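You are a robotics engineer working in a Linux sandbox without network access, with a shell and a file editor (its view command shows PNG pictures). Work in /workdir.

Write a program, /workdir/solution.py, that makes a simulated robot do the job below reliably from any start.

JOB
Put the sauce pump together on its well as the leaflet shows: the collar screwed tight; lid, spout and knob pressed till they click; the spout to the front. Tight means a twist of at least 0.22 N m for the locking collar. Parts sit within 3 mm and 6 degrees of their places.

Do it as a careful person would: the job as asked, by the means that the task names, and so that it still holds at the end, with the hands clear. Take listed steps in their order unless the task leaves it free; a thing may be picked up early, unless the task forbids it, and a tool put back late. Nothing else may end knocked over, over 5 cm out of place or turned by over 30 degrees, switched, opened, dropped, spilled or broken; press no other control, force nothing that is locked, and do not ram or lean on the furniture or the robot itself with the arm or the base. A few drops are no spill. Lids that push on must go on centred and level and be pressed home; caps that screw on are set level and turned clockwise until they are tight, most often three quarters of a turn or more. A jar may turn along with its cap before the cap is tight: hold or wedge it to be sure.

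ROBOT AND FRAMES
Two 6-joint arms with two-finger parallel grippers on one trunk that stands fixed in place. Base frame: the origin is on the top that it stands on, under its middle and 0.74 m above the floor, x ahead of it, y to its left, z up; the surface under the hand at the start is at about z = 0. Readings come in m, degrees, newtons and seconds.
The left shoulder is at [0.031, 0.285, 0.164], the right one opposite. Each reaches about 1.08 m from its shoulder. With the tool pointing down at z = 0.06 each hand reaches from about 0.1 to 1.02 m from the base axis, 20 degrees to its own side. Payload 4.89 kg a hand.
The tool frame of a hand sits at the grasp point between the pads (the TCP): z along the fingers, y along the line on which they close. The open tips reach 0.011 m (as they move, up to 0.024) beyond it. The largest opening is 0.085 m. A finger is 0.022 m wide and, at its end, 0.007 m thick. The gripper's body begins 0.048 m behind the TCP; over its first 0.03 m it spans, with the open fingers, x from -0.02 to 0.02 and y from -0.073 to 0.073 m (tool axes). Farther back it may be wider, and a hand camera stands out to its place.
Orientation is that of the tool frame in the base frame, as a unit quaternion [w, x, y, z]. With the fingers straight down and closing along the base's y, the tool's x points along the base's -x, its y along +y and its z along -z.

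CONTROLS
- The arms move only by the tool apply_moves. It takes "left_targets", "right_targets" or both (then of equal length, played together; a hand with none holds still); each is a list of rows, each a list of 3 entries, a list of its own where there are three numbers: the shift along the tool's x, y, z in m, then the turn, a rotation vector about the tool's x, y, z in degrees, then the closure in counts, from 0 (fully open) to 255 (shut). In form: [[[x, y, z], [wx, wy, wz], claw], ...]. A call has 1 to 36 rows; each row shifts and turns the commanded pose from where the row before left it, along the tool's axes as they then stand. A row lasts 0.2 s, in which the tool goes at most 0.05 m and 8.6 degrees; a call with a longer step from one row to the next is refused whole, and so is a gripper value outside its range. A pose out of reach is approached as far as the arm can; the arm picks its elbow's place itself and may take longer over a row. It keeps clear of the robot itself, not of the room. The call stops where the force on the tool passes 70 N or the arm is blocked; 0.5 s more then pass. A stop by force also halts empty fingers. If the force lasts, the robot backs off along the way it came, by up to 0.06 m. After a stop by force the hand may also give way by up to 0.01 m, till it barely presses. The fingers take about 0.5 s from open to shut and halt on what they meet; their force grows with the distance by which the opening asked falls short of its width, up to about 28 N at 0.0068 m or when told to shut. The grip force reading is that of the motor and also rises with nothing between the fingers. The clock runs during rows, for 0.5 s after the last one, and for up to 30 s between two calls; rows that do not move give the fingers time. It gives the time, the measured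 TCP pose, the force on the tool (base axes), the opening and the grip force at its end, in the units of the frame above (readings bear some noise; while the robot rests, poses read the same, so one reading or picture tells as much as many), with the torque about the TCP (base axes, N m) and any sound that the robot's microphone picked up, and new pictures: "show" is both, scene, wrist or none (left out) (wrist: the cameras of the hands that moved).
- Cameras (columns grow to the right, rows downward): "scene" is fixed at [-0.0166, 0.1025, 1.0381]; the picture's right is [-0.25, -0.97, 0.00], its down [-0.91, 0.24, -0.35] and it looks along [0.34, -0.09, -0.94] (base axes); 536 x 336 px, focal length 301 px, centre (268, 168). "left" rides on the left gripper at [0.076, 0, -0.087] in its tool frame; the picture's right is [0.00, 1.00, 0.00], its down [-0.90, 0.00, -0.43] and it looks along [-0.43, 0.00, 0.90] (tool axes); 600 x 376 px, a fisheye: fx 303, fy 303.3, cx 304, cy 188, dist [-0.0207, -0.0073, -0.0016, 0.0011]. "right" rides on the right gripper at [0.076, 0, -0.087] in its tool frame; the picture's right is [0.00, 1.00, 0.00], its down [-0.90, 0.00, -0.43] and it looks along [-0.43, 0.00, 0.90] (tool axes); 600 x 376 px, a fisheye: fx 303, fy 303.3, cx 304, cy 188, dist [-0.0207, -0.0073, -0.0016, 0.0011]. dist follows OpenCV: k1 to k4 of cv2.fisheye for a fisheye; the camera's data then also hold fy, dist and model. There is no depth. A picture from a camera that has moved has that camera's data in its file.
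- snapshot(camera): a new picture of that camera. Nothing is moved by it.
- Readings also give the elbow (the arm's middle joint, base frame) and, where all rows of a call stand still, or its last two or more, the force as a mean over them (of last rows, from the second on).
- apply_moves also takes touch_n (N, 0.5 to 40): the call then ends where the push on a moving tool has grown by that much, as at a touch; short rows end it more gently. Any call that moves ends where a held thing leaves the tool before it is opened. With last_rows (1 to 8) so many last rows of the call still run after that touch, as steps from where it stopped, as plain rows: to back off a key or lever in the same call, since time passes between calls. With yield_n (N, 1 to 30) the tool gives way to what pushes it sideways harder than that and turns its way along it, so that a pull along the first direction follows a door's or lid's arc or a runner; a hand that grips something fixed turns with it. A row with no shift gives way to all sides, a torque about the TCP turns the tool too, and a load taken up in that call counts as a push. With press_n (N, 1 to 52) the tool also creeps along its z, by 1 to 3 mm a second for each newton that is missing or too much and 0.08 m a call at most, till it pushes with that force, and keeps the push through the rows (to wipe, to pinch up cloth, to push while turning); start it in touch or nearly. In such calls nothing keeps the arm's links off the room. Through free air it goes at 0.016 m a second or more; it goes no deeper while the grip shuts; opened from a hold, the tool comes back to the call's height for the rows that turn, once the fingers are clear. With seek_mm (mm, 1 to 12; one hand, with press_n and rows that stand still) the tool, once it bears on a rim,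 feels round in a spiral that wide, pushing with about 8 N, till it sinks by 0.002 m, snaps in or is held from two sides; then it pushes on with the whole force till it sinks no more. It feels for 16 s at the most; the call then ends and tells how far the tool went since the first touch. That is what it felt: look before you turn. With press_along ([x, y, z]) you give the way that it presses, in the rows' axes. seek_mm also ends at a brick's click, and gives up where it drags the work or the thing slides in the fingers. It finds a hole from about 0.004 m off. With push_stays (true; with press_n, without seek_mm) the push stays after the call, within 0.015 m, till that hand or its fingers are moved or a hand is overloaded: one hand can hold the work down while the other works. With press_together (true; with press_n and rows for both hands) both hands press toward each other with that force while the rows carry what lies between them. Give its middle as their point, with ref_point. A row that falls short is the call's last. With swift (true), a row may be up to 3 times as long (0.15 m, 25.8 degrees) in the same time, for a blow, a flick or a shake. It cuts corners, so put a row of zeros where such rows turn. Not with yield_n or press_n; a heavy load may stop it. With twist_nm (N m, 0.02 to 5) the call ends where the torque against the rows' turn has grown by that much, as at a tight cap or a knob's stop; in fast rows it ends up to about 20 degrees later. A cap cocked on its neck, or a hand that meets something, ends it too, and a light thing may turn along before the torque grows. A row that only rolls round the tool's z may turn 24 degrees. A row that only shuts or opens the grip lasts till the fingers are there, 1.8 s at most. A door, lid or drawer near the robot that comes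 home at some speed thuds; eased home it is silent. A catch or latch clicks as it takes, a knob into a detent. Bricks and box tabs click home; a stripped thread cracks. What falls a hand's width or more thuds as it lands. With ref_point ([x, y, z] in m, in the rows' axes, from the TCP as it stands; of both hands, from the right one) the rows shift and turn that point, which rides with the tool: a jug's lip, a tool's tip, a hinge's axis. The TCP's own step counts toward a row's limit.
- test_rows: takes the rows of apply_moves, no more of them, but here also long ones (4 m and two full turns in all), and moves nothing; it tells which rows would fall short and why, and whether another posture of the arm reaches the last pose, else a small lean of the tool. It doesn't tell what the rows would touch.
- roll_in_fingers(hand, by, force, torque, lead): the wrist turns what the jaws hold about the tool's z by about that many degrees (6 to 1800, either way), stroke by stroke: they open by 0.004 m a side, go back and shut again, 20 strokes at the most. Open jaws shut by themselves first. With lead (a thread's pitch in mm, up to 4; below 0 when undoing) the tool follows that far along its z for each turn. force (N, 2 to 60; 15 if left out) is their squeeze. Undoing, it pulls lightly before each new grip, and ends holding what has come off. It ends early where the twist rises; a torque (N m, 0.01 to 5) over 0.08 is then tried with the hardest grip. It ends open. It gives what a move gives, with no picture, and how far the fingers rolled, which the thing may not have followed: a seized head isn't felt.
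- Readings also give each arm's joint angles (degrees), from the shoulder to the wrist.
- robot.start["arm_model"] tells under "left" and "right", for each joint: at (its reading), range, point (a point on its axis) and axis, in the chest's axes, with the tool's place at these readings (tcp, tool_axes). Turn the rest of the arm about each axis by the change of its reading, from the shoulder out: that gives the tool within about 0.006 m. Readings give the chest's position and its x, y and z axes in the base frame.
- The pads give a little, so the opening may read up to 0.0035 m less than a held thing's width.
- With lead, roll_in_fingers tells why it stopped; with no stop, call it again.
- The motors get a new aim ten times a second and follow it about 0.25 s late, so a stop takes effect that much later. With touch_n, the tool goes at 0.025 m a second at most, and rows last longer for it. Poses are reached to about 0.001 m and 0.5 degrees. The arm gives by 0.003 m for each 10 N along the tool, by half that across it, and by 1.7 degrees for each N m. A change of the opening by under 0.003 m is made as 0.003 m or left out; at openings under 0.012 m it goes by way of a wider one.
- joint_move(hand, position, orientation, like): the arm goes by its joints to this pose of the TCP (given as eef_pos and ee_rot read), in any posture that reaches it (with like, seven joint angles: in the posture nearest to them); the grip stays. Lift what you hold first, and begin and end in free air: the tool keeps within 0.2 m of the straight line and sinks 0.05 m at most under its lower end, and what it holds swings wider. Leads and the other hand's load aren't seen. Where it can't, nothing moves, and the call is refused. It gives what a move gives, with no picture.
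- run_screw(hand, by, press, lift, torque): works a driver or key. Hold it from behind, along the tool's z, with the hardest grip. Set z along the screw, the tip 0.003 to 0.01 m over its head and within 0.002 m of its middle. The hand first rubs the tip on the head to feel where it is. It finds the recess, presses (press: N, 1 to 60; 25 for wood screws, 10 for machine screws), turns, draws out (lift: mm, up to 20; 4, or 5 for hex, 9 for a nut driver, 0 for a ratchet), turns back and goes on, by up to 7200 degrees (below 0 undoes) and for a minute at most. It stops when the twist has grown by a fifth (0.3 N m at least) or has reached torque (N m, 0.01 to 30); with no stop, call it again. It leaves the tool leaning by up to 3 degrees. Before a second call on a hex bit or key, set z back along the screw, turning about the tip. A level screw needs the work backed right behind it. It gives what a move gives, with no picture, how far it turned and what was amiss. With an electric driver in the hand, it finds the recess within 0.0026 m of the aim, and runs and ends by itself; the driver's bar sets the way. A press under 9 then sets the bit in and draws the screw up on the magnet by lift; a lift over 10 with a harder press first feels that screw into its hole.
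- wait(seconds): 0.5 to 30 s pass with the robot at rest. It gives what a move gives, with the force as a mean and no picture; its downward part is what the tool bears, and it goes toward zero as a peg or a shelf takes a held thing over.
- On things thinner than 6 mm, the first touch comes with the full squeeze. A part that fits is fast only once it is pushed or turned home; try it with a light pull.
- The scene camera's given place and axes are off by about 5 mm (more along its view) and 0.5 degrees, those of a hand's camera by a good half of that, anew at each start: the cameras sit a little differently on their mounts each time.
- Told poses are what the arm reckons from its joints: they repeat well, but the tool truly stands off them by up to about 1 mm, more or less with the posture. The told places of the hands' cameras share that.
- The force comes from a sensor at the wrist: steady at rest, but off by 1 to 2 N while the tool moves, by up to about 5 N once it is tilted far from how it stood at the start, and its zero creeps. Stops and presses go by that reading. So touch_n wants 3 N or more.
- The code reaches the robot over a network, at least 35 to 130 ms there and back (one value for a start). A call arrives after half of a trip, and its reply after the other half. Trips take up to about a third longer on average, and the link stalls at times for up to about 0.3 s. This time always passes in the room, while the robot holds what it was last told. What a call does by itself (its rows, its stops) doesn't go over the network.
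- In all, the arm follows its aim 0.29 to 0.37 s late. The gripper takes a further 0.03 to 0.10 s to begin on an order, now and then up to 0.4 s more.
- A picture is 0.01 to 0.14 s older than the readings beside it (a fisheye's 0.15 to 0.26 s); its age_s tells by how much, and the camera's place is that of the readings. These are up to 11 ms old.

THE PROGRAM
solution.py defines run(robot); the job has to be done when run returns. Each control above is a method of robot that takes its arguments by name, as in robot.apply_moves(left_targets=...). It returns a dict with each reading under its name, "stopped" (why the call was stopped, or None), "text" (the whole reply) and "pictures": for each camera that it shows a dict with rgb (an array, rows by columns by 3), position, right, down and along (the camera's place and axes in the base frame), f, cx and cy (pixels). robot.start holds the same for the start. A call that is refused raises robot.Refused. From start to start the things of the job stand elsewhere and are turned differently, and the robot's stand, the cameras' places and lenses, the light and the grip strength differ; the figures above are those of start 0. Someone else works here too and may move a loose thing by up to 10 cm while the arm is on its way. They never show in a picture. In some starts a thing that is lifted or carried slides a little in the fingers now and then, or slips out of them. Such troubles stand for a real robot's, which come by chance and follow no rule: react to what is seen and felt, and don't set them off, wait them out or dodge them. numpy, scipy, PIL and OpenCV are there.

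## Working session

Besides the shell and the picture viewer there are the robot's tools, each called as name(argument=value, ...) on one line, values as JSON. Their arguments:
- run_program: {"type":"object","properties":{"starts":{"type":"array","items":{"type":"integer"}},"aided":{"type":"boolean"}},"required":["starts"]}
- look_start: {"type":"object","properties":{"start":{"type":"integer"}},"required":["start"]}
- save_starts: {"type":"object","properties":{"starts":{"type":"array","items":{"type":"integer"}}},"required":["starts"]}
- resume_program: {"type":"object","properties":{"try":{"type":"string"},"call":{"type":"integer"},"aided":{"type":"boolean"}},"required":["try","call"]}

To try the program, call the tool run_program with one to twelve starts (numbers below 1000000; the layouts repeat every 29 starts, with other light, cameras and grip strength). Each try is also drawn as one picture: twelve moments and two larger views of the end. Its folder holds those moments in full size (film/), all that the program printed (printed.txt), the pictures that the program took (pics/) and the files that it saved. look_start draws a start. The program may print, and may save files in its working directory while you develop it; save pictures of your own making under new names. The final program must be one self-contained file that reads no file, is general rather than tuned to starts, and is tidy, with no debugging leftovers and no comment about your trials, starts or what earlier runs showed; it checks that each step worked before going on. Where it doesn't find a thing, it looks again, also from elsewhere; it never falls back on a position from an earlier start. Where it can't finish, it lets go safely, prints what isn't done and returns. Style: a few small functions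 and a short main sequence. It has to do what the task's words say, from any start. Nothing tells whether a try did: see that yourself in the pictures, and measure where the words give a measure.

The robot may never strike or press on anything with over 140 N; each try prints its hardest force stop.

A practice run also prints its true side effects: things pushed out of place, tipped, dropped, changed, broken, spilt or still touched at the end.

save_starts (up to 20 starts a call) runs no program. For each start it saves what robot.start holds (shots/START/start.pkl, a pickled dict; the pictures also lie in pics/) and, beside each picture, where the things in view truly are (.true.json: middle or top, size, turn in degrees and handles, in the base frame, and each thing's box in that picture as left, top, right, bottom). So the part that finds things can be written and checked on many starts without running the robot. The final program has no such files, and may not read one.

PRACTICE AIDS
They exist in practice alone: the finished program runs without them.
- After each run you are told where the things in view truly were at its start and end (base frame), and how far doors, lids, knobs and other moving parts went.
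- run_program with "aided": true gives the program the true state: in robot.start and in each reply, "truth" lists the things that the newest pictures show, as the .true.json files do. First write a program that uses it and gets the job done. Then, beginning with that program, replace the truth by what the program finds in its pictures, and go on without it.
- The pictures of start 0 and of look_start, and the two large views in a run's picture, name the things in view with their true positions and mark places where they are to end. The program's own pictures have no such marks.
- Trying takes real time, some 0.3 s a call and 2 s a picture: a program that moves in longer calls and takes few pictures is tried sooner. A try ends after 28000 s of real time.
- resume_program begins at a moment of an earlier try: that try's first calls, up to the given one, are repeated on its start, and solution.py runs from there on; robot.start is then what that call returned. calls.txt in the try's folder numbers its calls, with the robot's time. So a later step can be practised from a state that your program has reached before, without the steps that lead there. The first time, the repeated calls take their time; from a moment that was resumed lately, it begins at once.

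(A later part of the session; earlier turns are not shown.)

```bash
cd /workdir; cat src/40_view.py src/50_shape.py src/60_parts.py
```

```text
# ---------------------------------------------------------------- pictures

CAMERA = shift(0.076, 0, -0.087) @ turn(Y, -25.5) @ turn(Z, 90)


class View:
    """A picture of a hand camera: its slopes, what colour each pixel has, and where the robot does not block it."""

    def __init__(self, arm, picture):
        self.arm, self.picture = arm, picture
        axes = Rotation.from_matrix(np.column_stack([picture[name] for name in ("right", "down", "along")]))
        self.told = pose(axes.as_matrix(), picture["position"])
        self.rays = lens_rays(picture)
        self.free = self.unblocked()
        light, warm, cool = tones(picture["rgb"], self.free > 0)
        self.colours = colour_maps(light, warm, cool)
        blend = np.dstack([np.exp(0.6 * light), np.clip(warm, -0.5, 0.5), 1.5 * np.clip(cool, -0.4, 0.5)]).astype(np.float32)
        self.slopes = [cv2.Scharr(blend, -1, *order, scale=1 / 32) for order in ((1, 0), (0, 1))]

    def unblocked(self):
        """Which pixels show neither the arms nor the mast nor the black corners of the picture."""
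        arm, fingers = self.arm, hand_spheres(self.arm.opening)[:-4]
        own, others = posture(arm.side, arm.joints)[1][0, :OUTER_SPHERES], arm.other.spheres(arm.other.joints, load=False)
        mast = np.vstack([np.linspace((0, 0, 0.02), (-0.156, 0, 0.8), 25), np.linspace((-0.11, 0, 0.12), (0.04, 0, 0.12), 6)])
        centres = np.vstack([own, others[0][0], mast, mapped(arm.tool, fingers[:, :3])]) - self.camera[:3, 3]
        radii = np.r_[LINK_RADII[:OUTER_SPHERES], others[1], 0.055, 0.05, [0.035] * 29, fingers[:, 3] + 0.0015].clip(0, 0.072)
        free = cv2.resize((self.rays[..., 2] > 0.5).astype(np.uint8), self.picture["rgb"].shape[1::-1])
        angles = np.linspace(0, 2 * np.pi, 16, endpoint=False)[:, None]
        for centre, radius in zip(centres, radii):
            if length(centre) > radius and centre @ self.camera[:3, 2] > 0:
                across = unit(np.cross(centre, (0.6, 0.1, 0.8)))
                rim = np.cos(angles) * across + np.sin(angles) * np.cross(unit(centre), across)
                rim = centre + rim * radius / np.sqrt(1 - radius ** 2 / (centre @ centre))
                cv2.fillPoly(free, [self.project(self.camera[:3, 3] + rim).astype(np.int32)], 0)
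        return cv2.erode(free, np.ones((5, 5)), borderValue=0, borderType=cv2.BORDER_CONSTANT)

    @property
    def camera(self):
        return self.arm.offset @ self.told @ self.arm.mount

    def project(self, points):
        """Where points lie in the picture (column, row)."""
        lens, local = self.picture, mapped(inverse(self.camera), points)
        radius = np.maximum(length(local[..., :2]), 1e-9)
        angle = np.arctan2(radius, local[..., 2])
        bent = angle * np.polyval([*lens["dist"][::-1], 1], np.minimum(angle, 1.5) ** 2)
        return local[..., :2] * (bent / radius)[..., None] * (lens["f"], lens["fy"]) + (lens["cx"], lens["cy"])

    def show(self, colour, points, usable):
        """How much (0 to 1) of the colour is seen at the points, and the weight that this view of them deserves."""
        columns, rows = np.clip(self.project(points) + 0.5, 0, np.subtract(usable.shape[::-1], 1)).astype(int).T
        away = points - self.camera[:3, 3]
        return self.colours[colour][rows, columns] / 255, usable[rows, columns] * np.minimum(0.1 / dot(away, away), 2)


def lens_rays(lens):
    """The unit ray of every second pixel of a fisheye, in the camera's frame."""
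    rows, columns = np.indices(lens["rgb"].shape[:2])[:, ::2, ::2] + 0.5
    flat = np.dstack([(columns - lens["cx"]) / lens["f"], (rows - lens["cy"]) / lens["fy"]])
    angles = np.linspace(0, 1.5, 500)
    angle = np.interp(length(flat), angles * np.polyval([*lens["dist"][::-1], 1], angles ** 2), angles)
    return np.dstack([unit(flat) * np.sin(angle)[..., None], np.cos(angle)]).astype(np.float32)


def tones(rgb, free):
    """Lightness, redness and blueness of each pixel, measured from those of the table's beige."""
    logs = np.log(cv2.GaussianBlur(rgb.astype(np.float32), (0, 0), 0.6) + 12)
    light, warm, cool = logs.mean(-1), logs[..., 0] - logs[..., 1], logs[..., 2] - logs[..., :2].mean(-1)
    table = free & (light > 4) & (cool > -0.45) & (np.abs(warm - 0.06) < 0.15)
    table = table & (np.abs(cool - np.percentile(cool[table], 8) - 0.02) < 0.04) if table.any() else light > 0
    return [part - np.median(part[table]) for part in (light, warm, cool)]


def colour_maps(light, warm, cool):
    """How surely (0 to 255) each pixel has each colour. Inside the dark well only what glints counts as grey."""
    def ramp(values, zero, one):
        return np.clip((values - zero) / (one - zero), 0, 1)

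    def background(values, span):
        return (cv2.medianBlur((255 * ramp(values, -span, span)).astype(np.uint8), 41) / 127.5 - 1) * span

    blue, red, backdrop = ramp(cool, 0.35, 0.55), ramp(warm, 0.3, 0.6), background(light, 3)
    grey = ramp(cool, 0.03, 0.09) * (1 - cv2.dilate(blue, np.ones((3, 3)))) * (1 - red)
    dull = ramp(backdrop, -0.3, -0.5) * ramp(background(cool, 0.5), 0.04, 0.1) * ramp(light - backdrop, 0.3, 0.12)
    maps = {"blue": blue, "red": red, "yellow": ramp(cool, -0.15, -0.4) * (1 - red), "grey": grey * (1 - dull),
            "dark": grey * ramp(light, -0.1, -0.4), "beige": ramp(np.abs(cool), 0.06, 0.04) * ramp(np.abs(warm), 0.08, 0.05)}
    return {name: (255 * part).astype(np.uint8) for name, part in maps.items()}


def shaded(eye, points, centres, radii):
    """Which points the spheres hide from the eye."""
    rays, centres = points - eye, centres - eye
    reach = length(rays)[:, None]
    along = (rays / reach) @ centres.T
    return ((dot(centres, centres) - along ** 2 < radii ** 2) & (along > 0.03) & (along < reach)).any(-1)


# ---------------------------------------------------------------- shapes, and how they show in a picture

class Solid:
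    """A piece of a thing: a tube, box or flattened ball round the z axis of its frame, from height low to high."""

    def __init__(self, kind, size, low, high, bore=0.0, frame=np.eye(4)):
        self.kind, self.bore = kind, bore / 2
        self.half = np.r_[np.broadcast_to(size, 2), high - low] / 2
        self.frame = frame @ shift(z=(low + high) / 2)

    def obstacle(self, place):
        return block(place @ self.frame, *self.half, 0 if self.kind == "box" else self.half[0])

    def hull(self, grow=0.0):
        """Points all over the surface, grown by so much."""
        cube = np.array([point for point in itertools.product((-1, -0.5, 0, 0.5, 1), repeat=3) if np.abs(point).max() == 1])
        if self.kind == "tube":
            cube[:, :2] = unit(cube[:, :2])
        return mapped(self.frame, (unit(cube) if self.kind == "ball" else cube) * (self.half + grow))

    def spheres(self):
        """Spheres (x, y, z, radius) that roughly fill it."""
        radius = max(self.half.min(), 0.008)
        inner = np.maximum(self.half - radius, 0)
        centres = np.array(list(itertools.product(*(np.linspace(-a, a, 1 + int(np.ceil(a / radius))) for a in inner))))
        return np.c_[mapped(self.frame, centres), np.full(len(centres), radius)]

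    def hit(self, eye, rays, shrink=0.0):
        """Where unit rays enter (inf if they miss), the normals there, and which of them go into the bore."""
        half = self.half - shrink
        eye, rays = mapped(inverse(self.frame), eye[None])[0] / half, rays @ self.frame[:3, :3] / half + 1e-9
        enter, leave = -eye / rays - 1 / np.abs(rays), -eye / rays + 1 / np.abs(rays)
        normals = -np.sign(rays) * np.eye(3)[enter.argmax(-1)]
        if self.kind != "box":
            curved = np.array([1, 1, self.kind == "ball"])
            a, b, c = dot(rays * curved, rays), rays @ (eye * curved), eye @ (eye * curved) - 1
            root = np.sqrt(np.maximum(b * b - a * c, 0))
            enter[:, :2], leave[:, :2] = ((-b - root) / a)[:, None], ((-b + root) / a)[:, None]
            normals = np.where(enter[:, :1] >= enter[:, 2:], unit((eye + enter[:, :1] * rays) * curved / half), -np.sign(rays) * Z)
        enter, leave = enter.max(-1), leave.min(-1)
        across = ((eye + enter[:, None] * rays) * half)[:, :2]
        inside = (np.abs(across).max(-1) if self.kind == "box" else length(across)) < self.bore
        return np.where((enter < leave) & (enter > 0), enter, np.inf), normals @ self.frame[:3, :3].T, inside

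    def outline(self, eye, spacing):
        """Points on the edges and on the silhouette as seen from eye, with their tangents."""
        eye = mapped(inverse(self.frame), eye[None])[0] / self.half
        circles, lines, bore = [], [], self.bore / self.half[0]
        if self.kind == "ball":
            across = unit(np.cross(eye, (1, 0.1, 0.01)))
            circles.append((eye / (eye @ eye), np.sqrt(max(1 - 1 / (eye @ eye), 0)), across, unit(np.cross(eye, across))))
        elif self.kind == "tube":
            circles += [(end * Z, radius, X, Y) for end in (-1, 1) for radius in (1, bore) if radius]
            bearing, spread = np.arctan2(eye[1], eye[0]), np.arccos(1 / max(length(eye[:2]), 1))
            sides = [np.cos(a) * X + np.sin(a) * Y for a in (bearing - spread, bearing + spread) if spread > 0.6]
            lines += [(side - Z, side + Z) for side in sides]
        else:
            square = np.array([X + Y, Y - X, -X - Y, X - Y])
            loops = [square - Z, square + Z] + [square * bore + Z] * int(bore > 0)
            lines += [(loop[i - 1], loop[i]) for loop in loops for i in range(4)] + list(zip(loops[0], loops[1]))
        points, tangents = [], []
        for centre, radius, u, v in circles:
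            count = max(8, int(2 * np.pi * radius * self.half[0] / spacing))
            angles = np.linspace(0, 2 * np.pi, count, endpoint=False)[:, None]
            points.append(centre + radius * (np.cos(angles) * u + np.sin(angles) * v))
            tangents.append(np.cos(angles) * v - np.sin(angles) * u)
        for a, b in lines:
            points.append(np.linspace(a, b, 2 + int(length((b - a) * self.half) / spacing))[1:-1])
            tangents.append(np.tile(b - a, (len(points[-1]), 1)))
        return mapped(self.frame, np.vstack(points) * self.half), unit(np.vstack(tangents) * self.half) @ self.frame[:3, :3].T


tube, box, ball = (functools.partial(Solid, kind) for kind in ("tube", "box", "ball"))


def pipe(diameter, start, end):
    """A tube between two points (x, z) of the plane y = 0."""
    way = np.subtract(end, start)
    return tube(diameter, 0, length(way), frame=shift(start[0], 0, start[1]) @ turn(Y, np.degrees(np.arctan2(*way))))


def cast(shape, place, eye, rays, shrink=0.0):
    """For each ray the depth of the shape, its normal there, and whether the ray goes into a bore."""
    hits = [solid.hit(mapped(inverse(place), eye[None])[0], rays @ place[:3, :3], shrink) for solid in shape]
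    depths, normals, inside = (np.array(part) for part in zip(*hits))
    first = depths.argmin(0), np.arange(len(rays))
    return depths[first], normals[first] @ place[:3, :3].T, inside[first]


def sample(image, spots):
    """The image's values at fractional pixel places; zero outside it."""
    flat = spots.reshape(-1, spots.shape[-2], 2).astype(np.float32)
    return cv2.remap(image, flat, None, cv2.INTER_LINEAR).reshape(spots.shape[:-1] + image.shape[2:])


class Edges:
    """The visible outline of a shape in one view, and the picture's edge strength across it."""

    OFFSETS = np.arange(-16, 16.1, 0.5)

    def __init__(self, shape, place, view, screens=()):
        eye = view.camera[:3, 3]
        local_eye = mapped(inverse(place), eye[None])[0]
        spacing = max(3 * length(local_eye) / view.picture["f"], max(solid.half[:2].max() for solid in shape) / 30)
        points, tangents = (np.vstack(part) for part in zip(*(solid.outline(local_eye, spacing) for solid in shape)))
        world = mapped(place, points)
        spots, rays = view.project(world), unit(world - eye)
        shown = sample(view.free, spots[None])[0] > 0
        for screen, where in [(shape, place), *screens]:
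            shown &= cast(screen, where, eye, rays, 0.0002)[0] > length(world - eye)
        along = view.project(mapped(place, points + 1e-4 * tangents)) - spots
        shown &= length(along) * length(world - eye) > 0.25e-4 * view.picture["f"]
        self.view, self.points, self.spots = view, points[shown], spots[shown]
        self.normals = unit(along[shown]) @ np.array([[0, 1], [-1, 0]])
        self.strength = np.zeros((0, len(self.OFFSETS)))
        if shown.any():
            probes = self.spots[:, None] + self.OFFSETS[:, None] * self.normals[:, None]
            across, down = (sample(slope, probes) for slope in view.slopes)
            steep = length(across * self.normals[:, None, None, 0] + down * self.normals[:, None, None, 1])
            total = np.sqrt(dot(across, across) + dot(down, down)) + 1e-6
            self.strength = (steep / total) ** 4 * steep / (steep + 0.05)

    def displaced(self, place):
        """How far across itself each outline point lies in the picture if the shape is at place."""
        return dot(self.view.project(mapped(place, self.points)) - self.spots, self.normals)


def strength_at(strength, offsets):
    index = np.clip((offsets - Edges.OFFSETS[0]) * 2, 0, len(Edges.OFFSETS) - 1.001)
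    low, rows = index.astype(int), np.arange(len(strength))
    return strength[rows, low] * (1 + low - index) + strength[rows, low + 1] * (index - low)


def nearest_edges(strength, offsets, reach=1.5):
    """The offsets of the strongest edges within reach of the given ones, and their strengths."""
    inner = strength[:, 1:-1]
    peaks = (inner >= strength[:, :-2]) & (inner > strength[:, 2:]) & (np.abs(Edges.OFFSETS[1:-1] - offsets[:, None]) <= reach)
    best, rows = (inner * peaks).argmax(-1), np.arange(len(strength))
    before, top, after = (strength[rows, best + i] for i in range(3))
    return Edges.OFFSETS[best + 1] + 0.25 * (after - before) / np.maximum(2 * top - before - after, 1e-6), top * peaks[rows, best]


def best_step(strength, jacobian, prior, search):
    """The step (in units of its spread) that lays outlines best on edges: a random search, then least squares."""
    rng, step = np.random.default_rng(0), np.zeros(len(prior))
    spread = np.linalg.cholesky(np.linalg.inv(jacobian.T @ jacobian / len(jacobian) / 6 ** 2 + np.eye(len(prior))))
    for scale in search:
        trials = step + np.vstack([0 * step, scale * rng.normal(size=(400, len(prior))) @ spread.T])
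        merit = strength_at(strength, trials @ jacobian.T).sum(-1) - 0.5 * dot(trials + prior, trials + prior)
        step = trials[merit.argmax()]
    for _ in range(5):
        edges, weights = nearest_edges(strength, jacobian @ step)
        weights = weights / (1 + ((edges - jacobian @ step) / 0.6) ** 2)
        step = np.linalg.solve(jacobian.T * weights @ jacobian + np.eye(len(prior)), jacobian.T @ (weights * edges) - prior)
    return step


def fit(shape, place, views, spread, axes=None, screens=(), rounds=3):
    """Refine a shape's pose on the edges in the views. It may be off by about spread (m, radians) along and about
    axes (those of the base if left out). Returns the pose and the mean edge strength on its outline."""
    pivot = pose(position=place[:3, 3]) if axes is None else axes
    spread, total = np.asarray(spread, float), np.zeros(6)

    def moved(step):
        return pivot @ nudge(step * spread) @ inverse(pivot) @ place

    for search in ((1, 1, 0.6, 0.3, 0.15), (0.5, 0.3, 0.15), (0.15,), ())[:rounds]:
        edges = [Edges(shape, moved(total), view, screens) for view in views]
        if sum(len(edge.points) for edge in edges) < 10:
            return place, 0.0
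        strength = np.vstack([edge.strength for edge in edges])
        jacobian = np.column_stack([np.concatenate([edge.displaced(moved(total + 0.01 * unit_step)) for edge in edges]) / 0.01
                                    for unit_step in np.eye(6)])
        step = best_step(strength, jacobian, total, search)
        total = total + step
    return moved(total), float(strength_at(strength, jacobian @ step).mean())


def best_fit(shape, guesses, views, spread, axes=None, screens=()):
    """Like fit, from the best of several first guesses."""
    rough = max((fit(shape, guess, views, spread, axes, screens, rounds=1) for guess in guesses), key=lambda result: result[1])
    return fit(shape, rough[0], views, spread, axes, screens)


def calibrate(shape, place, views):
    """Find how the camera really sits on its hand from views of one upright thing. Returns that thing's pose."""
    arm, start = views[0].arm, views[0].arm.mount
    spread, total = np.array([0.004] * 3 + [0.006] * 3 + [0.004, 0.004, 0.0005, 0.02]), np.zeros(10)

    def apply(step):
        arm.mount = start @ nudge((step * spread)[:6])
        return place @ nudge(np.insert((step * spread)[6:], 3, (0, 0)))

    targets = []
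    for view in views:
        guesses = [shift(x, y) @ place for x, y in itertools.product((-0.009, 0, 0.009), repeat=2)]
        targets.append(Edges(shape, best_fit(shape, guesses, [view], (0.004, 0.004, 0.006, 0.006, 0.006, 0.01))[0], view))
    for attempt in range(4):
        if attempt > 1:
            targets = [Edges(shape, apply(total), view) for view in views]
        edges, weights = nearest_edges(np.vstack([edge.strength for edge in targets]),
                                       np.zeros(sum(len(edge.points) for edge in targets)))
        now, *others = (np.concatenate([edge.displaced(apply(step)) for edge in targets])
                        for step in [total, *(total + 0.01 * np.eye(10))])
        jacobian = (np.array(others) - now).T / 0.01
        weights = weights / (1 + ((edges - (now if attempt else 0)) / 0.6) ** 2)
        total = total + np.linalg.solve(jacobian.T * weights @ jacobian + np.eye(10), jacobian.T @ (weights * (edges - now)) - total)
    return apply(total)


# ---------------------------------------------------------------- the things of the job (origin: middle of the foot)

class Kind:
    """What a thing looks like. leans: how it may rest besides upright; span: the range of its headings (0 if round);
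    cover: how much of its outline it fills."""

    def __init__(self, colour, shape, leans=(), span=0, cover=1.0):
        self.mirrors, self.colour = colour == "metal", "grey" if colour == "metal" else colour
        self.shape, self.span, self.cover = shape, span, cover
        self.points = np.vstack([solid.hull() for solid in shape])
        self.middle = (self.points.min(0) + self.points.max(0)) / 2
        self.size = np.ptp(self.points, axis=0).max()
        self.width = 2 * shape[0].half[0]
        self.spheres = np.vstack([solid.spheres() for solid in shape])
        self.rests = [np.eye(4)] + [shift(z=-mapped(lean, self.points)[:, 2].min()) @ lean for lean in leans]

    def centre(self, place):
        return mapped(place, self.middle[None])[0]

    def top(self, place):
        return mapped(place, self.points)[:, 2].max()

    def wrapped(self, place, grow=0.0):
        """Spheres (x, y, z, radius) that wrap it at place."""
        return np.c_[mapped(place, self.spheres[:, :3]), self.spheres[:, 3] + grow]


KINDS = {
    "leaflet": Kind("grey", [box((0.002, 0.42), 0, 0.299, frame=shift(-0.0958, 0, 0.0046) @ turn(Y, 30)),
                             box((0.193, 0.42), 0, 0.004)], span=90),
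    "well": Kind("metal", [box(0.13, 0.008, 0.098, 0.1105), box(0.13, 0, 0.008), box((0.023, 0.174), 0, 0.002)], span=90),
    "board": Kind("blue", [box((0.245, 0.07), 0, 0.008)], span=180),
    "other board": Kind("blue", [box((0.245, 0.07), 0, 0.008)], span=180),
    "lid": Kind("metal", [tube(0.044, 0.011, 0.033, 0.034), box(0.13, 0.0085, 0.011), box(0.108, 0, 0.0085)], span=90),
    "knob": Kind("red", [tube(0.038, 0.012, 0.0218), tube(0.024, 0, 0.012), ball(0.037, 0.018, 0.0256)],
                 [turn(Y, 96), turn(Y, 62), turn(Y, 180)]),
    "ring": Kind("yellow", [tube(0.0255, 0, 0.015, 0.014)], [turn(Y, 90)]),
    "collar": Kind("dark", [tube(0.0515, 0, 0.025, 0.0145)]),
    "barrel": Kind("metal", [tube(0.0415, 0.085, 0.095, 0.027), tube(0.0315, 0, 0.085)], [turn(Y, 86.6)]),
    "spout": Kind("metal", [tube(0.028, 0, 0.034), tube(0.009, 0.034, 0.043), pipe(0.0085, (0.012, 0.024), (0.084, 0.0265)),
                            pipe(0.0085, (0.084, 0.0265), (0.096, 0.0075))], [turn(Y, 6) @ turn(X, a) for a in (90, -90)], 360),
    "plunger": Kind("metal", [tube(0.0135, 0.011, 0.105), tube(0.0245, 0, 0.011)], [turn(Y, 93.3)]),
    "spring": Kind("grey", [tube(0.022, 0, 0.05, 0.018)], [turn(Y, 90)], cover=0.7),
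    "ball": Kind("metal", [ball(0.016, 0, 0.016)]),
}
BOARDS = ("board", "other board")
WELL_INSIDE, WELL_RIM, STEP_UP = 0.055, 0.098, 0.008
WELL_WALLS = [box((0.01, 0.13), 0, WELL_RIM, frame=turn(Z, yaw) @ shift(0.06)) for yaw in range(0, 360, 90)]
BOARD_PEGS = [tube(size, 0, 0.022, frame=shift(x * way)) for size, x in ((0.04, 0.09), (0.018, 0.03)) for way in (1, -1)]

# For each part in the leaflet's order: how low on it the fingers may grip, the height of its foot over the table
# when the hand has brought it down, and the height at which it ends.
Step = collections.namedtuple("Step", "floors brought seat clicks")
STEPS = {
    "lid": Step((0.013,), 0.0934, 0.092, True),
    "barrel": Step((0.083,), 0.0425, 0.0405, False),
    "ball": Step((0.002,), 0.1375, 0.042, False),
    "spring": Step((0.032,), 0.1075, 0.048, False),
    "plunger": Step((0.085,), 0.0985, 0.0985, False),
    "collar": Step((0.0125,), 0.124, 0.115, False),
    "ring": Step((0.002, 0.007), 0.14, 0.14, False),
    "spout": Step((-0.004, 0.012), 0.1935, 0.188, True),
    "knob": Step((0.008, 0.013), 0.2235, 0.222, True),
}
```

```bash
cd /workdir; cat src/65_find.py src/70_look.py
```

```text
# ---------------------------------------------------------------- finding things

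def grid(low, high, cell):
    """Points (rows, columns, 3) that cover a rectangle of the plane z = 0."""
    return np.dstack(np.meshgrid(*(np.arange(a, b, cell) for a, b in zip(low[:2], high[:2])), [0.0]))


def template(kind, rest):
    """Points on the top of a resting thing, the first well in from its edges, and as many round it."""
    corners, cell, margin = mapped(rest, kind.points), max(0.001, kind.size / 80), max(0.008, kind.size / 9)
    points = grid(corners.min(0) - margin, corners.max(0) + margin, cell)
    rays = unit(points.reshape(-1, 3) - 20 * Z)
    depth, normals, in_bore = cast(kind.shape, rest, 20 * Z, rays)
    top = (np.isfinite(depth) & ~in_bore & (normals[:, 2] > 0.45)).reshape(points.shape[:2])
    apart, nearest = distance_transform_edt(~top, cell, return_indices=True)
    points[..., 2] = 20 + (depth * rays[:, 2]).reshape(top.shape)[tuple(nearest)]
    rng, heights = np.random.default_rng(0), points[top][:, 2]
    anchor = points[top][(distance_transform_edt(top, cell)[top] - np.abs(heights - np.percentile(heights, 25))).argmax()]
    return np.vstack([anchor, rng.choice(points[top], 59)]), rng.choice(points[(apart > 0.35 * margin) & (apart < margin)], 60)


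def evidence(scenes, colour, points):
    """How surely (0 to 1) the scenes (views with their usable pixels) show that colour at the points."""
    seen, total = np.zeros(len(points)), 0.25
    for view, usable in scenes:
        amounts, weights = view.show(colour, points, usable)
        seen, total = seen + amounts * weights, total + weights
    return seen / total


def template_match(scenes, colour, points, places, cell):
    """For each of the places, how much more of the colour is seen on a template than round it."""
    cells = np.round(mapped(places, np.vstack(points)) / cell).astype(int)
    _, first, back = np.unique(cells @ (1, 2 ** 14, 2 ** 28), return_index=True, return_inverse=True)
    return evidence(scenes, colour, cells.reshape(-1, 3)[first] * cell)[back].reshape(len(places), 2, -1).mean(-1) @ (1, -0.7)


def silhouette_match(scenes, kind, place):
    """How well (up to 1) the thing's colour fills its outline in the views, and ends there. Upright metal mirrors the table."""
    rng, margin, sums = np.random.default_rng(0), max(0.008, kind.size / 12), np.array([[0.05, 0.25], [0.1, 0.25]])
    cloud = np.vstack([mapped(place @ solid.frame, rng.uniform(-1, 1, (500, 3)) * (solid.half + grow))
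                       for solid in kind.shape for grow in (0, margin)])
    for view, usable in scenes:
        amounts, weights = view.show(kind.colour, cloud, usable)
        if weights.any():
            eye = view.camera[:3, 3]
            rays = unit(cloud - eye)
            depth, normals, in_bore = cast(kind.shape, place, eye, rays, 0.0005)
            mirrors_table = kind.mirrors & (rays[:, 2] - 2 * dot(rays, normals) * normals[:, 2] < 0.15)
            inside = np.isfinite(depth) & ~in_bore & ~mirrors_table
            around = np.isinf(cast(kind.shape, place, eye, rays, -0.25 * margin)[0])
            for total, region in zip(sums, (inside, around)):
                total += np.array([amounts @ (weights * region), weights @ region]) / max(region.sum(), 30)
    return np.clip(sums[:, 0] / sums[:, 1] @ (1, -1) / kind.cover, 0, 1)


def paint(image, view, points, value):
    """Fill the part of the image that the points span, and clear its rim."""
    local = mapped(inverse(view.camera), points)
    ahead = unit(local)[:, 2] > 0.08
    if ahead.sum() > 2:
        corners = points[ahead][cv2.convexHull(np.float32(local[ahead, :2] / local[ahead, 2:]), returnPoints=False)[:, 0]]
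        rim = [view.project(np.linspace(corners, np.roll(corners, -1, 0), 6, axis=1).reshape(-1, 3)).astype(np.int32)]
        cv2.polylines(cv2.fillPoly(image, rim, value), rim, True, 0, 5)
    return image


def usable_pixels(view, table, others, in_well):
    """Where a view shows the table's top (or the inside of the well), or something there besides the other things."""
    if in_well:
        mouth = box(2 * WELL_INSIDE - 0.004, WELL_RIM, WELL_RIM).hull()
        usable = paint(0 * view.free, view, mapped(others["well"], mouth), 1) & view.free
    else:
        eye, rays = view.camera[:3, 3], view.rays @ view.camera[:3, :3].T
        ground = eye[:2] - eye[2] * rays[..., :2] / np.minimum(rays[..., 2:], -1e-3)
        usable = cv2.resize(((ground > table[0]) & (ground < table[1])).all(-1).astype(np.uint8), view.free.shape[::-1]) & view.free
    for name, place in others.items():
        if not in_well or (name != "well" and inside_well(KINDS[name].centre(place), others)):
            for solid in KINDS[name].shape:
                paint(usable, view, mapped(place, solid.hull(0.002)), 0)
    return usable


def inside_well(points, places):
    if "well" not in places:
        return np.zeros(np.shape(points)[:-1], bool)
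    return distance_to(block(places["well"], WELL_INSIDE, WELL_INSIDE, WELL_RIM - 0.01), points) < 0


def height_under(points, places):
    """The height of the table, board or well's floor under each of the points."""
    raised = inside_well(points * (1, 1, 0), places)
    for name in set(BOARDS) & set(places):
        raised |= distance_to(KINDS[name].shape[0].obstacle(places[name]), points * (1, 1, 0)) < 0.001
    return STEP_UP * raised


def proposals(kind, scenes, ground, cell):
    """The poses of a thing over some points of the ground that its colour suggests."""
    found = []
    for rest in kind.rests:
        inside, around = template(kind, rest)
        merit = evidence(scenes, kind.colour, ground + inside[0, 2] * Z)
        seeds = ground[np.sort(np.argsort(-merit)[:min(1000, (merit > 0.15).sum())])]
        span = kind.span or (1 if tilt_of(rest) % 180 < 1 else 360)
        turns = [turn(Z, yaw) @ shift(*-inside[0, :2]) for yaw in np.arange(-span / 2, span / 2, np.clip(0.9 / kind.size, 7.5, 30))]
        if len(seeds):
            trials = (np.array([shift(*seed) for seed in seeds])[:, None] @ turns).reshape(-1, 4, 4)
            match = np.concatenate([template_match(scenes, kind.colour, (inside, around), trials[first:first + 6000], cell / 2)
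                                    for first in range(0, len(trials), 6000)])
            for _ in range(3):
                best = trials[match.argmax()]
                found.append((match.max(), best @ rest))
                match[length(mapped(trials, inside[:8]) - mapped(best, inside[:8])).mean(-1) < max(0.008, kind.size / 6)] = 0
    least = max([0.1] + [0.4 * match for match, _ in found])
    return [place for match, place in found if match > least]


def nearest_views(scenes, kind, place, count=4):
    """The views that show most of a thing."""
    shown = [view.show(kind.colour, mapped(place, kind.points), usable)[1].mean() for view, usable in scenes]
    return [scenes[index][0] for index in np.argsort(shown)[::-1][:count] if shown[index] > 0.2 * max(shown)]


def search(name, views, table, places, area, may_lean=False):
    """The pose of a thing within area that the views bear out best, and how well (0 to 1), given the other things."""
    kind, best = KINDS[name], (None, 0.0)
    cell = max(0.003, kind.size / 22)
    ground = grid(*area, cell).reshape(-1, 3)
    if name not in ("well", "leaflet", *BOARDS):
        ground[:, 2] = height_under(ground, places)
    others = {other: place for other, place in places.items() if other != name and (name in BOARDS or other not in BOARDS)}
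    screens = [(WELL_WALLS, others["well"])] if "well" in others else []
    for in_well in (False, True) if kind.size < 2 * WELL_INSIDE else (False,):
        zone = ground[inside_well(ground, others) == in_well]
        if not len(zone):
            continue
        scenes = [(view, usable_pixels(view, table, others, in_well)) for view in views]
        for guess in proposals(kind, scenes, zone, cell):
            off, upright = max(0.004, kind.size / 30), 1 if tilt_of(guess) < 1 or name == "spout" else 0.93
            spreads = [((off, off, 0.001, 0.003, 0.003, 0.07), 1), ((off, off, 0.004, 0.2, 0.2, 0.1), 0.92)]
            for spread, odds in spreads[:1 + may_lean]:
                place, sharpness = fit(kind.shape, guess, nearest_views(scenes, kind, guess), spread,
                                       pose(position=kind.centre(guess)), screens)
                score = upright * odds * np.sqrt(sharpness * silhouette_match(scenes, kind, place))
                best = max(best, (place, score), key=lambda result: result[1])
    return best


# ---------------------------------------------------------------- looking round

TABLE_CELLS = grid((0, -0.72), (0.55, 0.73), 0.04).reshape(-1, 3) + 0.01 * Z
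LIKELY, SURE = 0.25, 0.33


class Bench:
    """The two arms, and what is known of the things before them."""

    def __init__(self, robot):
        reading = dict(robot.start)
        self.obstacles, self.places, self.table = {"table": [block(shift(z=-1), 3, 3, 1)]}, {}, None
        self.arms = left, right = [Arm(robot, side, reading, self.obstacles) for side in SIDES]
        left.other, right.other = right, left
        self.need, self.fitted = np.ones(len(TABLE_CELLS)), []

    def note(self, name, place):
        shape = KINDS[name].shape
        solids = WELL_WALLS + shape[1:] if name == "well" else shape + BOARD_PEGS * (name in BOARDS)
        self.places[name], self.obstacles[name] = place, [solid.obstacle(place) for solid in solids]

    def forget(self, name):
        self.places.pop(name, None)
        self.obstacles.pop(name, None)
        self.fitted = [other for other in self.fitted if other != name]

    def lose(self, name, point):
        """A part is missing, most likely near this point: all of the table needs looking at again."""
        self.forget(name)
        self.need = 0.1 + np.exp(-(length((TABLE_CELLS - point)[:, :2]) / 0.17) ** 2)

    def view(self, arm, picture=None):
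        self.need *= 1 - 0.65 * sight(arm, arm.joints, TABLE_CELLS)
        return View(arm, picture or arm.call("snapshot", camera=arm.side)["pictures"][arm.side])


def on_well(bench, height):
    return bench.places["well"] @ shift(z=height)


def framing(arm, joints, points):
    """For rows of joint angles, how well (0 to 1) each of the points lies in the camera's picture."""
    cameras = posture(arm.side, joints)[0] @ CAMERA
    away = points - cameras[:, None, :3, 3]
    local = away @ cameras[:, :3, :3]
    across, down = np.moveaxis(unit(local[..., :2]), -1, 0) * np.degrees(np.arccos(unit(local)[..., 2]))
    good = (np.abs(across) < 49) & (down > -33) & (down < np.where(np.abs(across) < 12, 25, 6))
    return good * (unit(away)[..., 2] < -0.4) * np.clip((0.75 - length(away)) / 0.3, 0, 1)


def sight(arm, joints, points):
    """Like framing for one row, but 0 for points that the arms, the mast or the well hide."""
    tools, links = posture(arm.side, joints)
    eye, framed = (tools[0] @ CAMERA)[:3, 3], framing(arm, joints, points)[0]
    good, (others, radii) = framed > 0, arm.other.spheres(arm.other.joints, load=False)
    radii = 1.1 * np.r_[LINK_RADII[:OUTER_SPHERES], radii].clip(0, 0.072)
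    good[good] = ~shaded(eye, points[good], np.vstack([links[0, :OUTER_SPHERES], others[0]]), radii)
    rays = points[good, None] + unit(eye - points[good])[:, None] * np.arange(0.02, 0.25, 0.012)[:, None]
    good[good] = np.min([distance_to(part, rays).min(-1) for part in MAST[:3] + arm.obstacles.get("well", [])], 0) > 0.004
    return good * framed


def lookouts(arm, need, keep_swing):
    """Joint angles of free, high poses from which the camera looks down on what is in need of a picture."""
    rng = np.random.default_rng()
    places, yaws, leans = (rng.uniform(low, high, (5000 if keep_swing else 600, np.size(low)))
                           for low, high in (((0.08, -0.7, 0.22), (0.6, 0.7, 0.38)), (-180, 180), (170, 200)))
    tools = np.tile(np.eye(4), (len(places), 1, 1))
    tools[:, :3] = np.dstack([Rotation.from_euler("ZY", np.c_[yaws, leans], degrees=True).as_matrix(), places])
    joints = joints_for(arm.side, tools)
    joints = joints[np.abs(joints[:, 0] - arm.joints[0]) < (8 if keep_swing else 360)]
    joints[:, 0] = arm.joints[0] if keep_swing else joints[:, 0]
    joints = joints[np.minimum(arm.clearance(joints), arm.gap_to_other(joints, arm.other.joints)) > 0.012]
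    return joints[np.argsort(-framing(arm, joints, TABLE_CELLS) @ need)[:50]]


def look_round(bench, arms, count, interest=1.0, keep_swing=False):
    """Take up to count pictures, each of as much as can be of the table's parts that are in need of one."""
    views = []
    for _ in range(count):
        need = bench.need * interest
        options = [(sight(arm, joints, TABLE_CELLS) @ need * (1 - effort(arm, joints) / 6), arm, joints)
                   for arm in arms for joints in lookouts(arm, need, keep_swing)]
        for _, arm, joints in sorted(options, key=lambda option: -option[0]):
            path = arm.route(arm.joints, joints, arm.other.joints)
            if path is not None and not (keep_swing and np.ptp(path[:, 0]) > 2):
                arm.run_path(path)
                views.append(bench.view(arm))
                break
    return views


def effort(arm, joints):
    """How far the arm has to go to reach these joint angles; about 1 for a move across the table."""
    return np.abs((joints - arm.joints) / (100, 150, 150, 300, 300, 300)).sum(-1)


def look_at(bench, arms, point, distance, slants):
    """Take pictures of a point from nearby, one for each slant and each from another side, as far as can be."""
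    views, around = [], point + 0.015 * np.array([0 * X, X, Y, -X, -Y])
    for slant in slants:
        taken, options = [unit(view.camera[:2, 3] - point[:2]) for view in views], []
        for arm, farther, steeper in itertools.product(arms, (0, 0.04, 0.09, 0.16), (0, 12, -12, 24)):
            tools = (shift(*point) @ YAWS @ DOWN @ turn(Y, steeper - slant) @ shift(z=-distance - farther)
                     @ turn(Y, 16) @ shift(*-CAMERA[:3, 3]))
            joints = joints_for(arm.side, tools)
            crowded = ~(arm.gap_to_other(joints, arm.other.joints) > 0.01)
            sameness = np.max([-YAWS[:, :2, 0] @ way for way in taken] + [np.zeros(len(YAWS))], 0)
            costs = effort(arm, joints) + 25 * farther + abs(steeper) / 15 + 4 * sameness + crowded
            free = (arm.clearance(joints) > 0.008) & ~(crowded & bool(arm.other.part))
            options += [(cost, arm, tool, there) for cost, tool, there in zip(costs[free], tools[free], joints[free])]
        options = [(cost - 8 * (sight(arm, there, around) > 0) @ (0.6, 0.1, 0.1, 0.1, 0.1), arm, tool)
                   for cost, arm, tool, there in sorted(options, key=lambda option: option[0])[:200]]
        for _, arm, tool in sorted(options, key=lambda option: option[0])[:6]:
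            if arm.travel(tool):
                views.append(bench.view(arm))
                break
    return views


def measure_table(bench, views):
    """Note how far the table has been seen to reach, and keep the arms from the walls behind it and to its left."""
    cells = grid((-0.2, -1.1), (0.9, 1.1), 0.015).reshape(-1, 3)
    beige = cells[evidence([(view, view.free) for view in views], "beige", cells) > 0.6]
    bench.table = np.percentile(beige[:, :2], (0.5, 99.5), axis=0)
    back, side = np.maximum(bench.table[1] + (0.01, 0.08), (0.67, 0.62))
    bench.obstacles["walls"] = [block(shift(back + 0.5), 0.5, 2, 2), block(shift(y=side + 0.5), 2, 0.5, 2)]


def find_all(bench, views):
    """Find each thing anew, leaving out what those before it explain. Returns how surely each was found."""
    measure_table(bench, views)
    found, scores = {}, {}
    for name in KINDS:
        place, scores[name] = search(name, views, bench.table, found, bench.table)
        if scores[name] > LIKELY:
            found[name] = place
            bench.note(name, place)
    return scores


def calibrate_arms(bench):
    """Learn from pictures of the well how each camera sits on its hand, and how far the two arms disagree."""
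    views, wells = [], []
    for arm in bench.arms:
        own = look_at(bench, [arm], bench.places["well"][:3, 3] + WELL_RIM * Z, 0.2, (12, 40, 20, 40))
        if len(own) < 2:
            raise Trouble(f"the {arm.side} arm cannot look at the well")
        wells.append(calibrate(KINDS["well"].shape, bench.places["well"], own))
        views += own
    middle = np.mean(wells, 0)[:3, 3] * (1, 1, 0)
    for arm, well in zip(bench.arms, wells):
        arm.offset = shift(*middle - well[:3, 3])
    return views, shift(*middle) @ turn(Z, yaw_of(np.mean(wells, 0)))


def survey(bench, robot):
    """Find everything. The shoulders sweep low over the table, so they stay still until it has been seen round them."""
    views = [bench.view(arm, robot.start["pictures"][arm.side]) for arm in bench.arms]
    bench.obstacles["leaflet"] = [block(shift(0.7, 0, 0.13), 0.25, 0.65, 0.14)]
    measure_table(bench, views)
    for arm in bench.arms:
        near = length((TABLE_CELLS - SHOULDER * MIRROR[arm.side][:3])[:, :2]) < 0.27
        views += look_round(bench, [arm], 2, np.where(near, 1, 0.05), keep_swing=True)
    for _ in range(4):
        if find_all(bench, views)["well"] > SURE:
            break
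        views += look_round(bench, bench.arms, 3)
    else:
        raise Trouble("the well was not found")
    close_views, well = calibrate_arms(bench)
    views += close_views + look_round(bench, bench.arms, 4)
    scores = find_all(bench, views)
    bench.note("well", well)
    for name in STEPS:
        if scores[name] < SURE:
            with contextlib.suppress(Trouble):
                locate(bench, name)


def locate(bench, name):
    """Find exactly where a part is from nearby, looking further afield if it is not where it was last known."""
    kind, views = KINDS[name], []
    for attempt in range(6):
        if name in bench.places:
            centre = kind.centre(bench.places[name])
            close = look_at(bench, bench.arms, centre, 0.16 + kind.size / 3, (12, 12) if inside_well(centre, bench.places) else (15, 40))
            if not close:
                raise Trouble(f"neither hand can get near the {name}")
            reach = 0.02 + kind.size / 2
            place, score = search(name, close, bench.table, bench.places, (centre - reach, centre + reach), may_lean=True)
            if score > SURE:
                bench.note(name, place)
                return close
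            bench.lose(name, centre)
            views += close
        views = views[-8:] + look_round(bench, bench.arms, 1 + min(attempt, 3))
        place, score = search(name, views, bench.table, bench.places, bench.table, may_lean=attempt > 1)
        if score > LIKELY:
            bench.note(name, place)
    raise Trouble(f"the {name} was not found")
```

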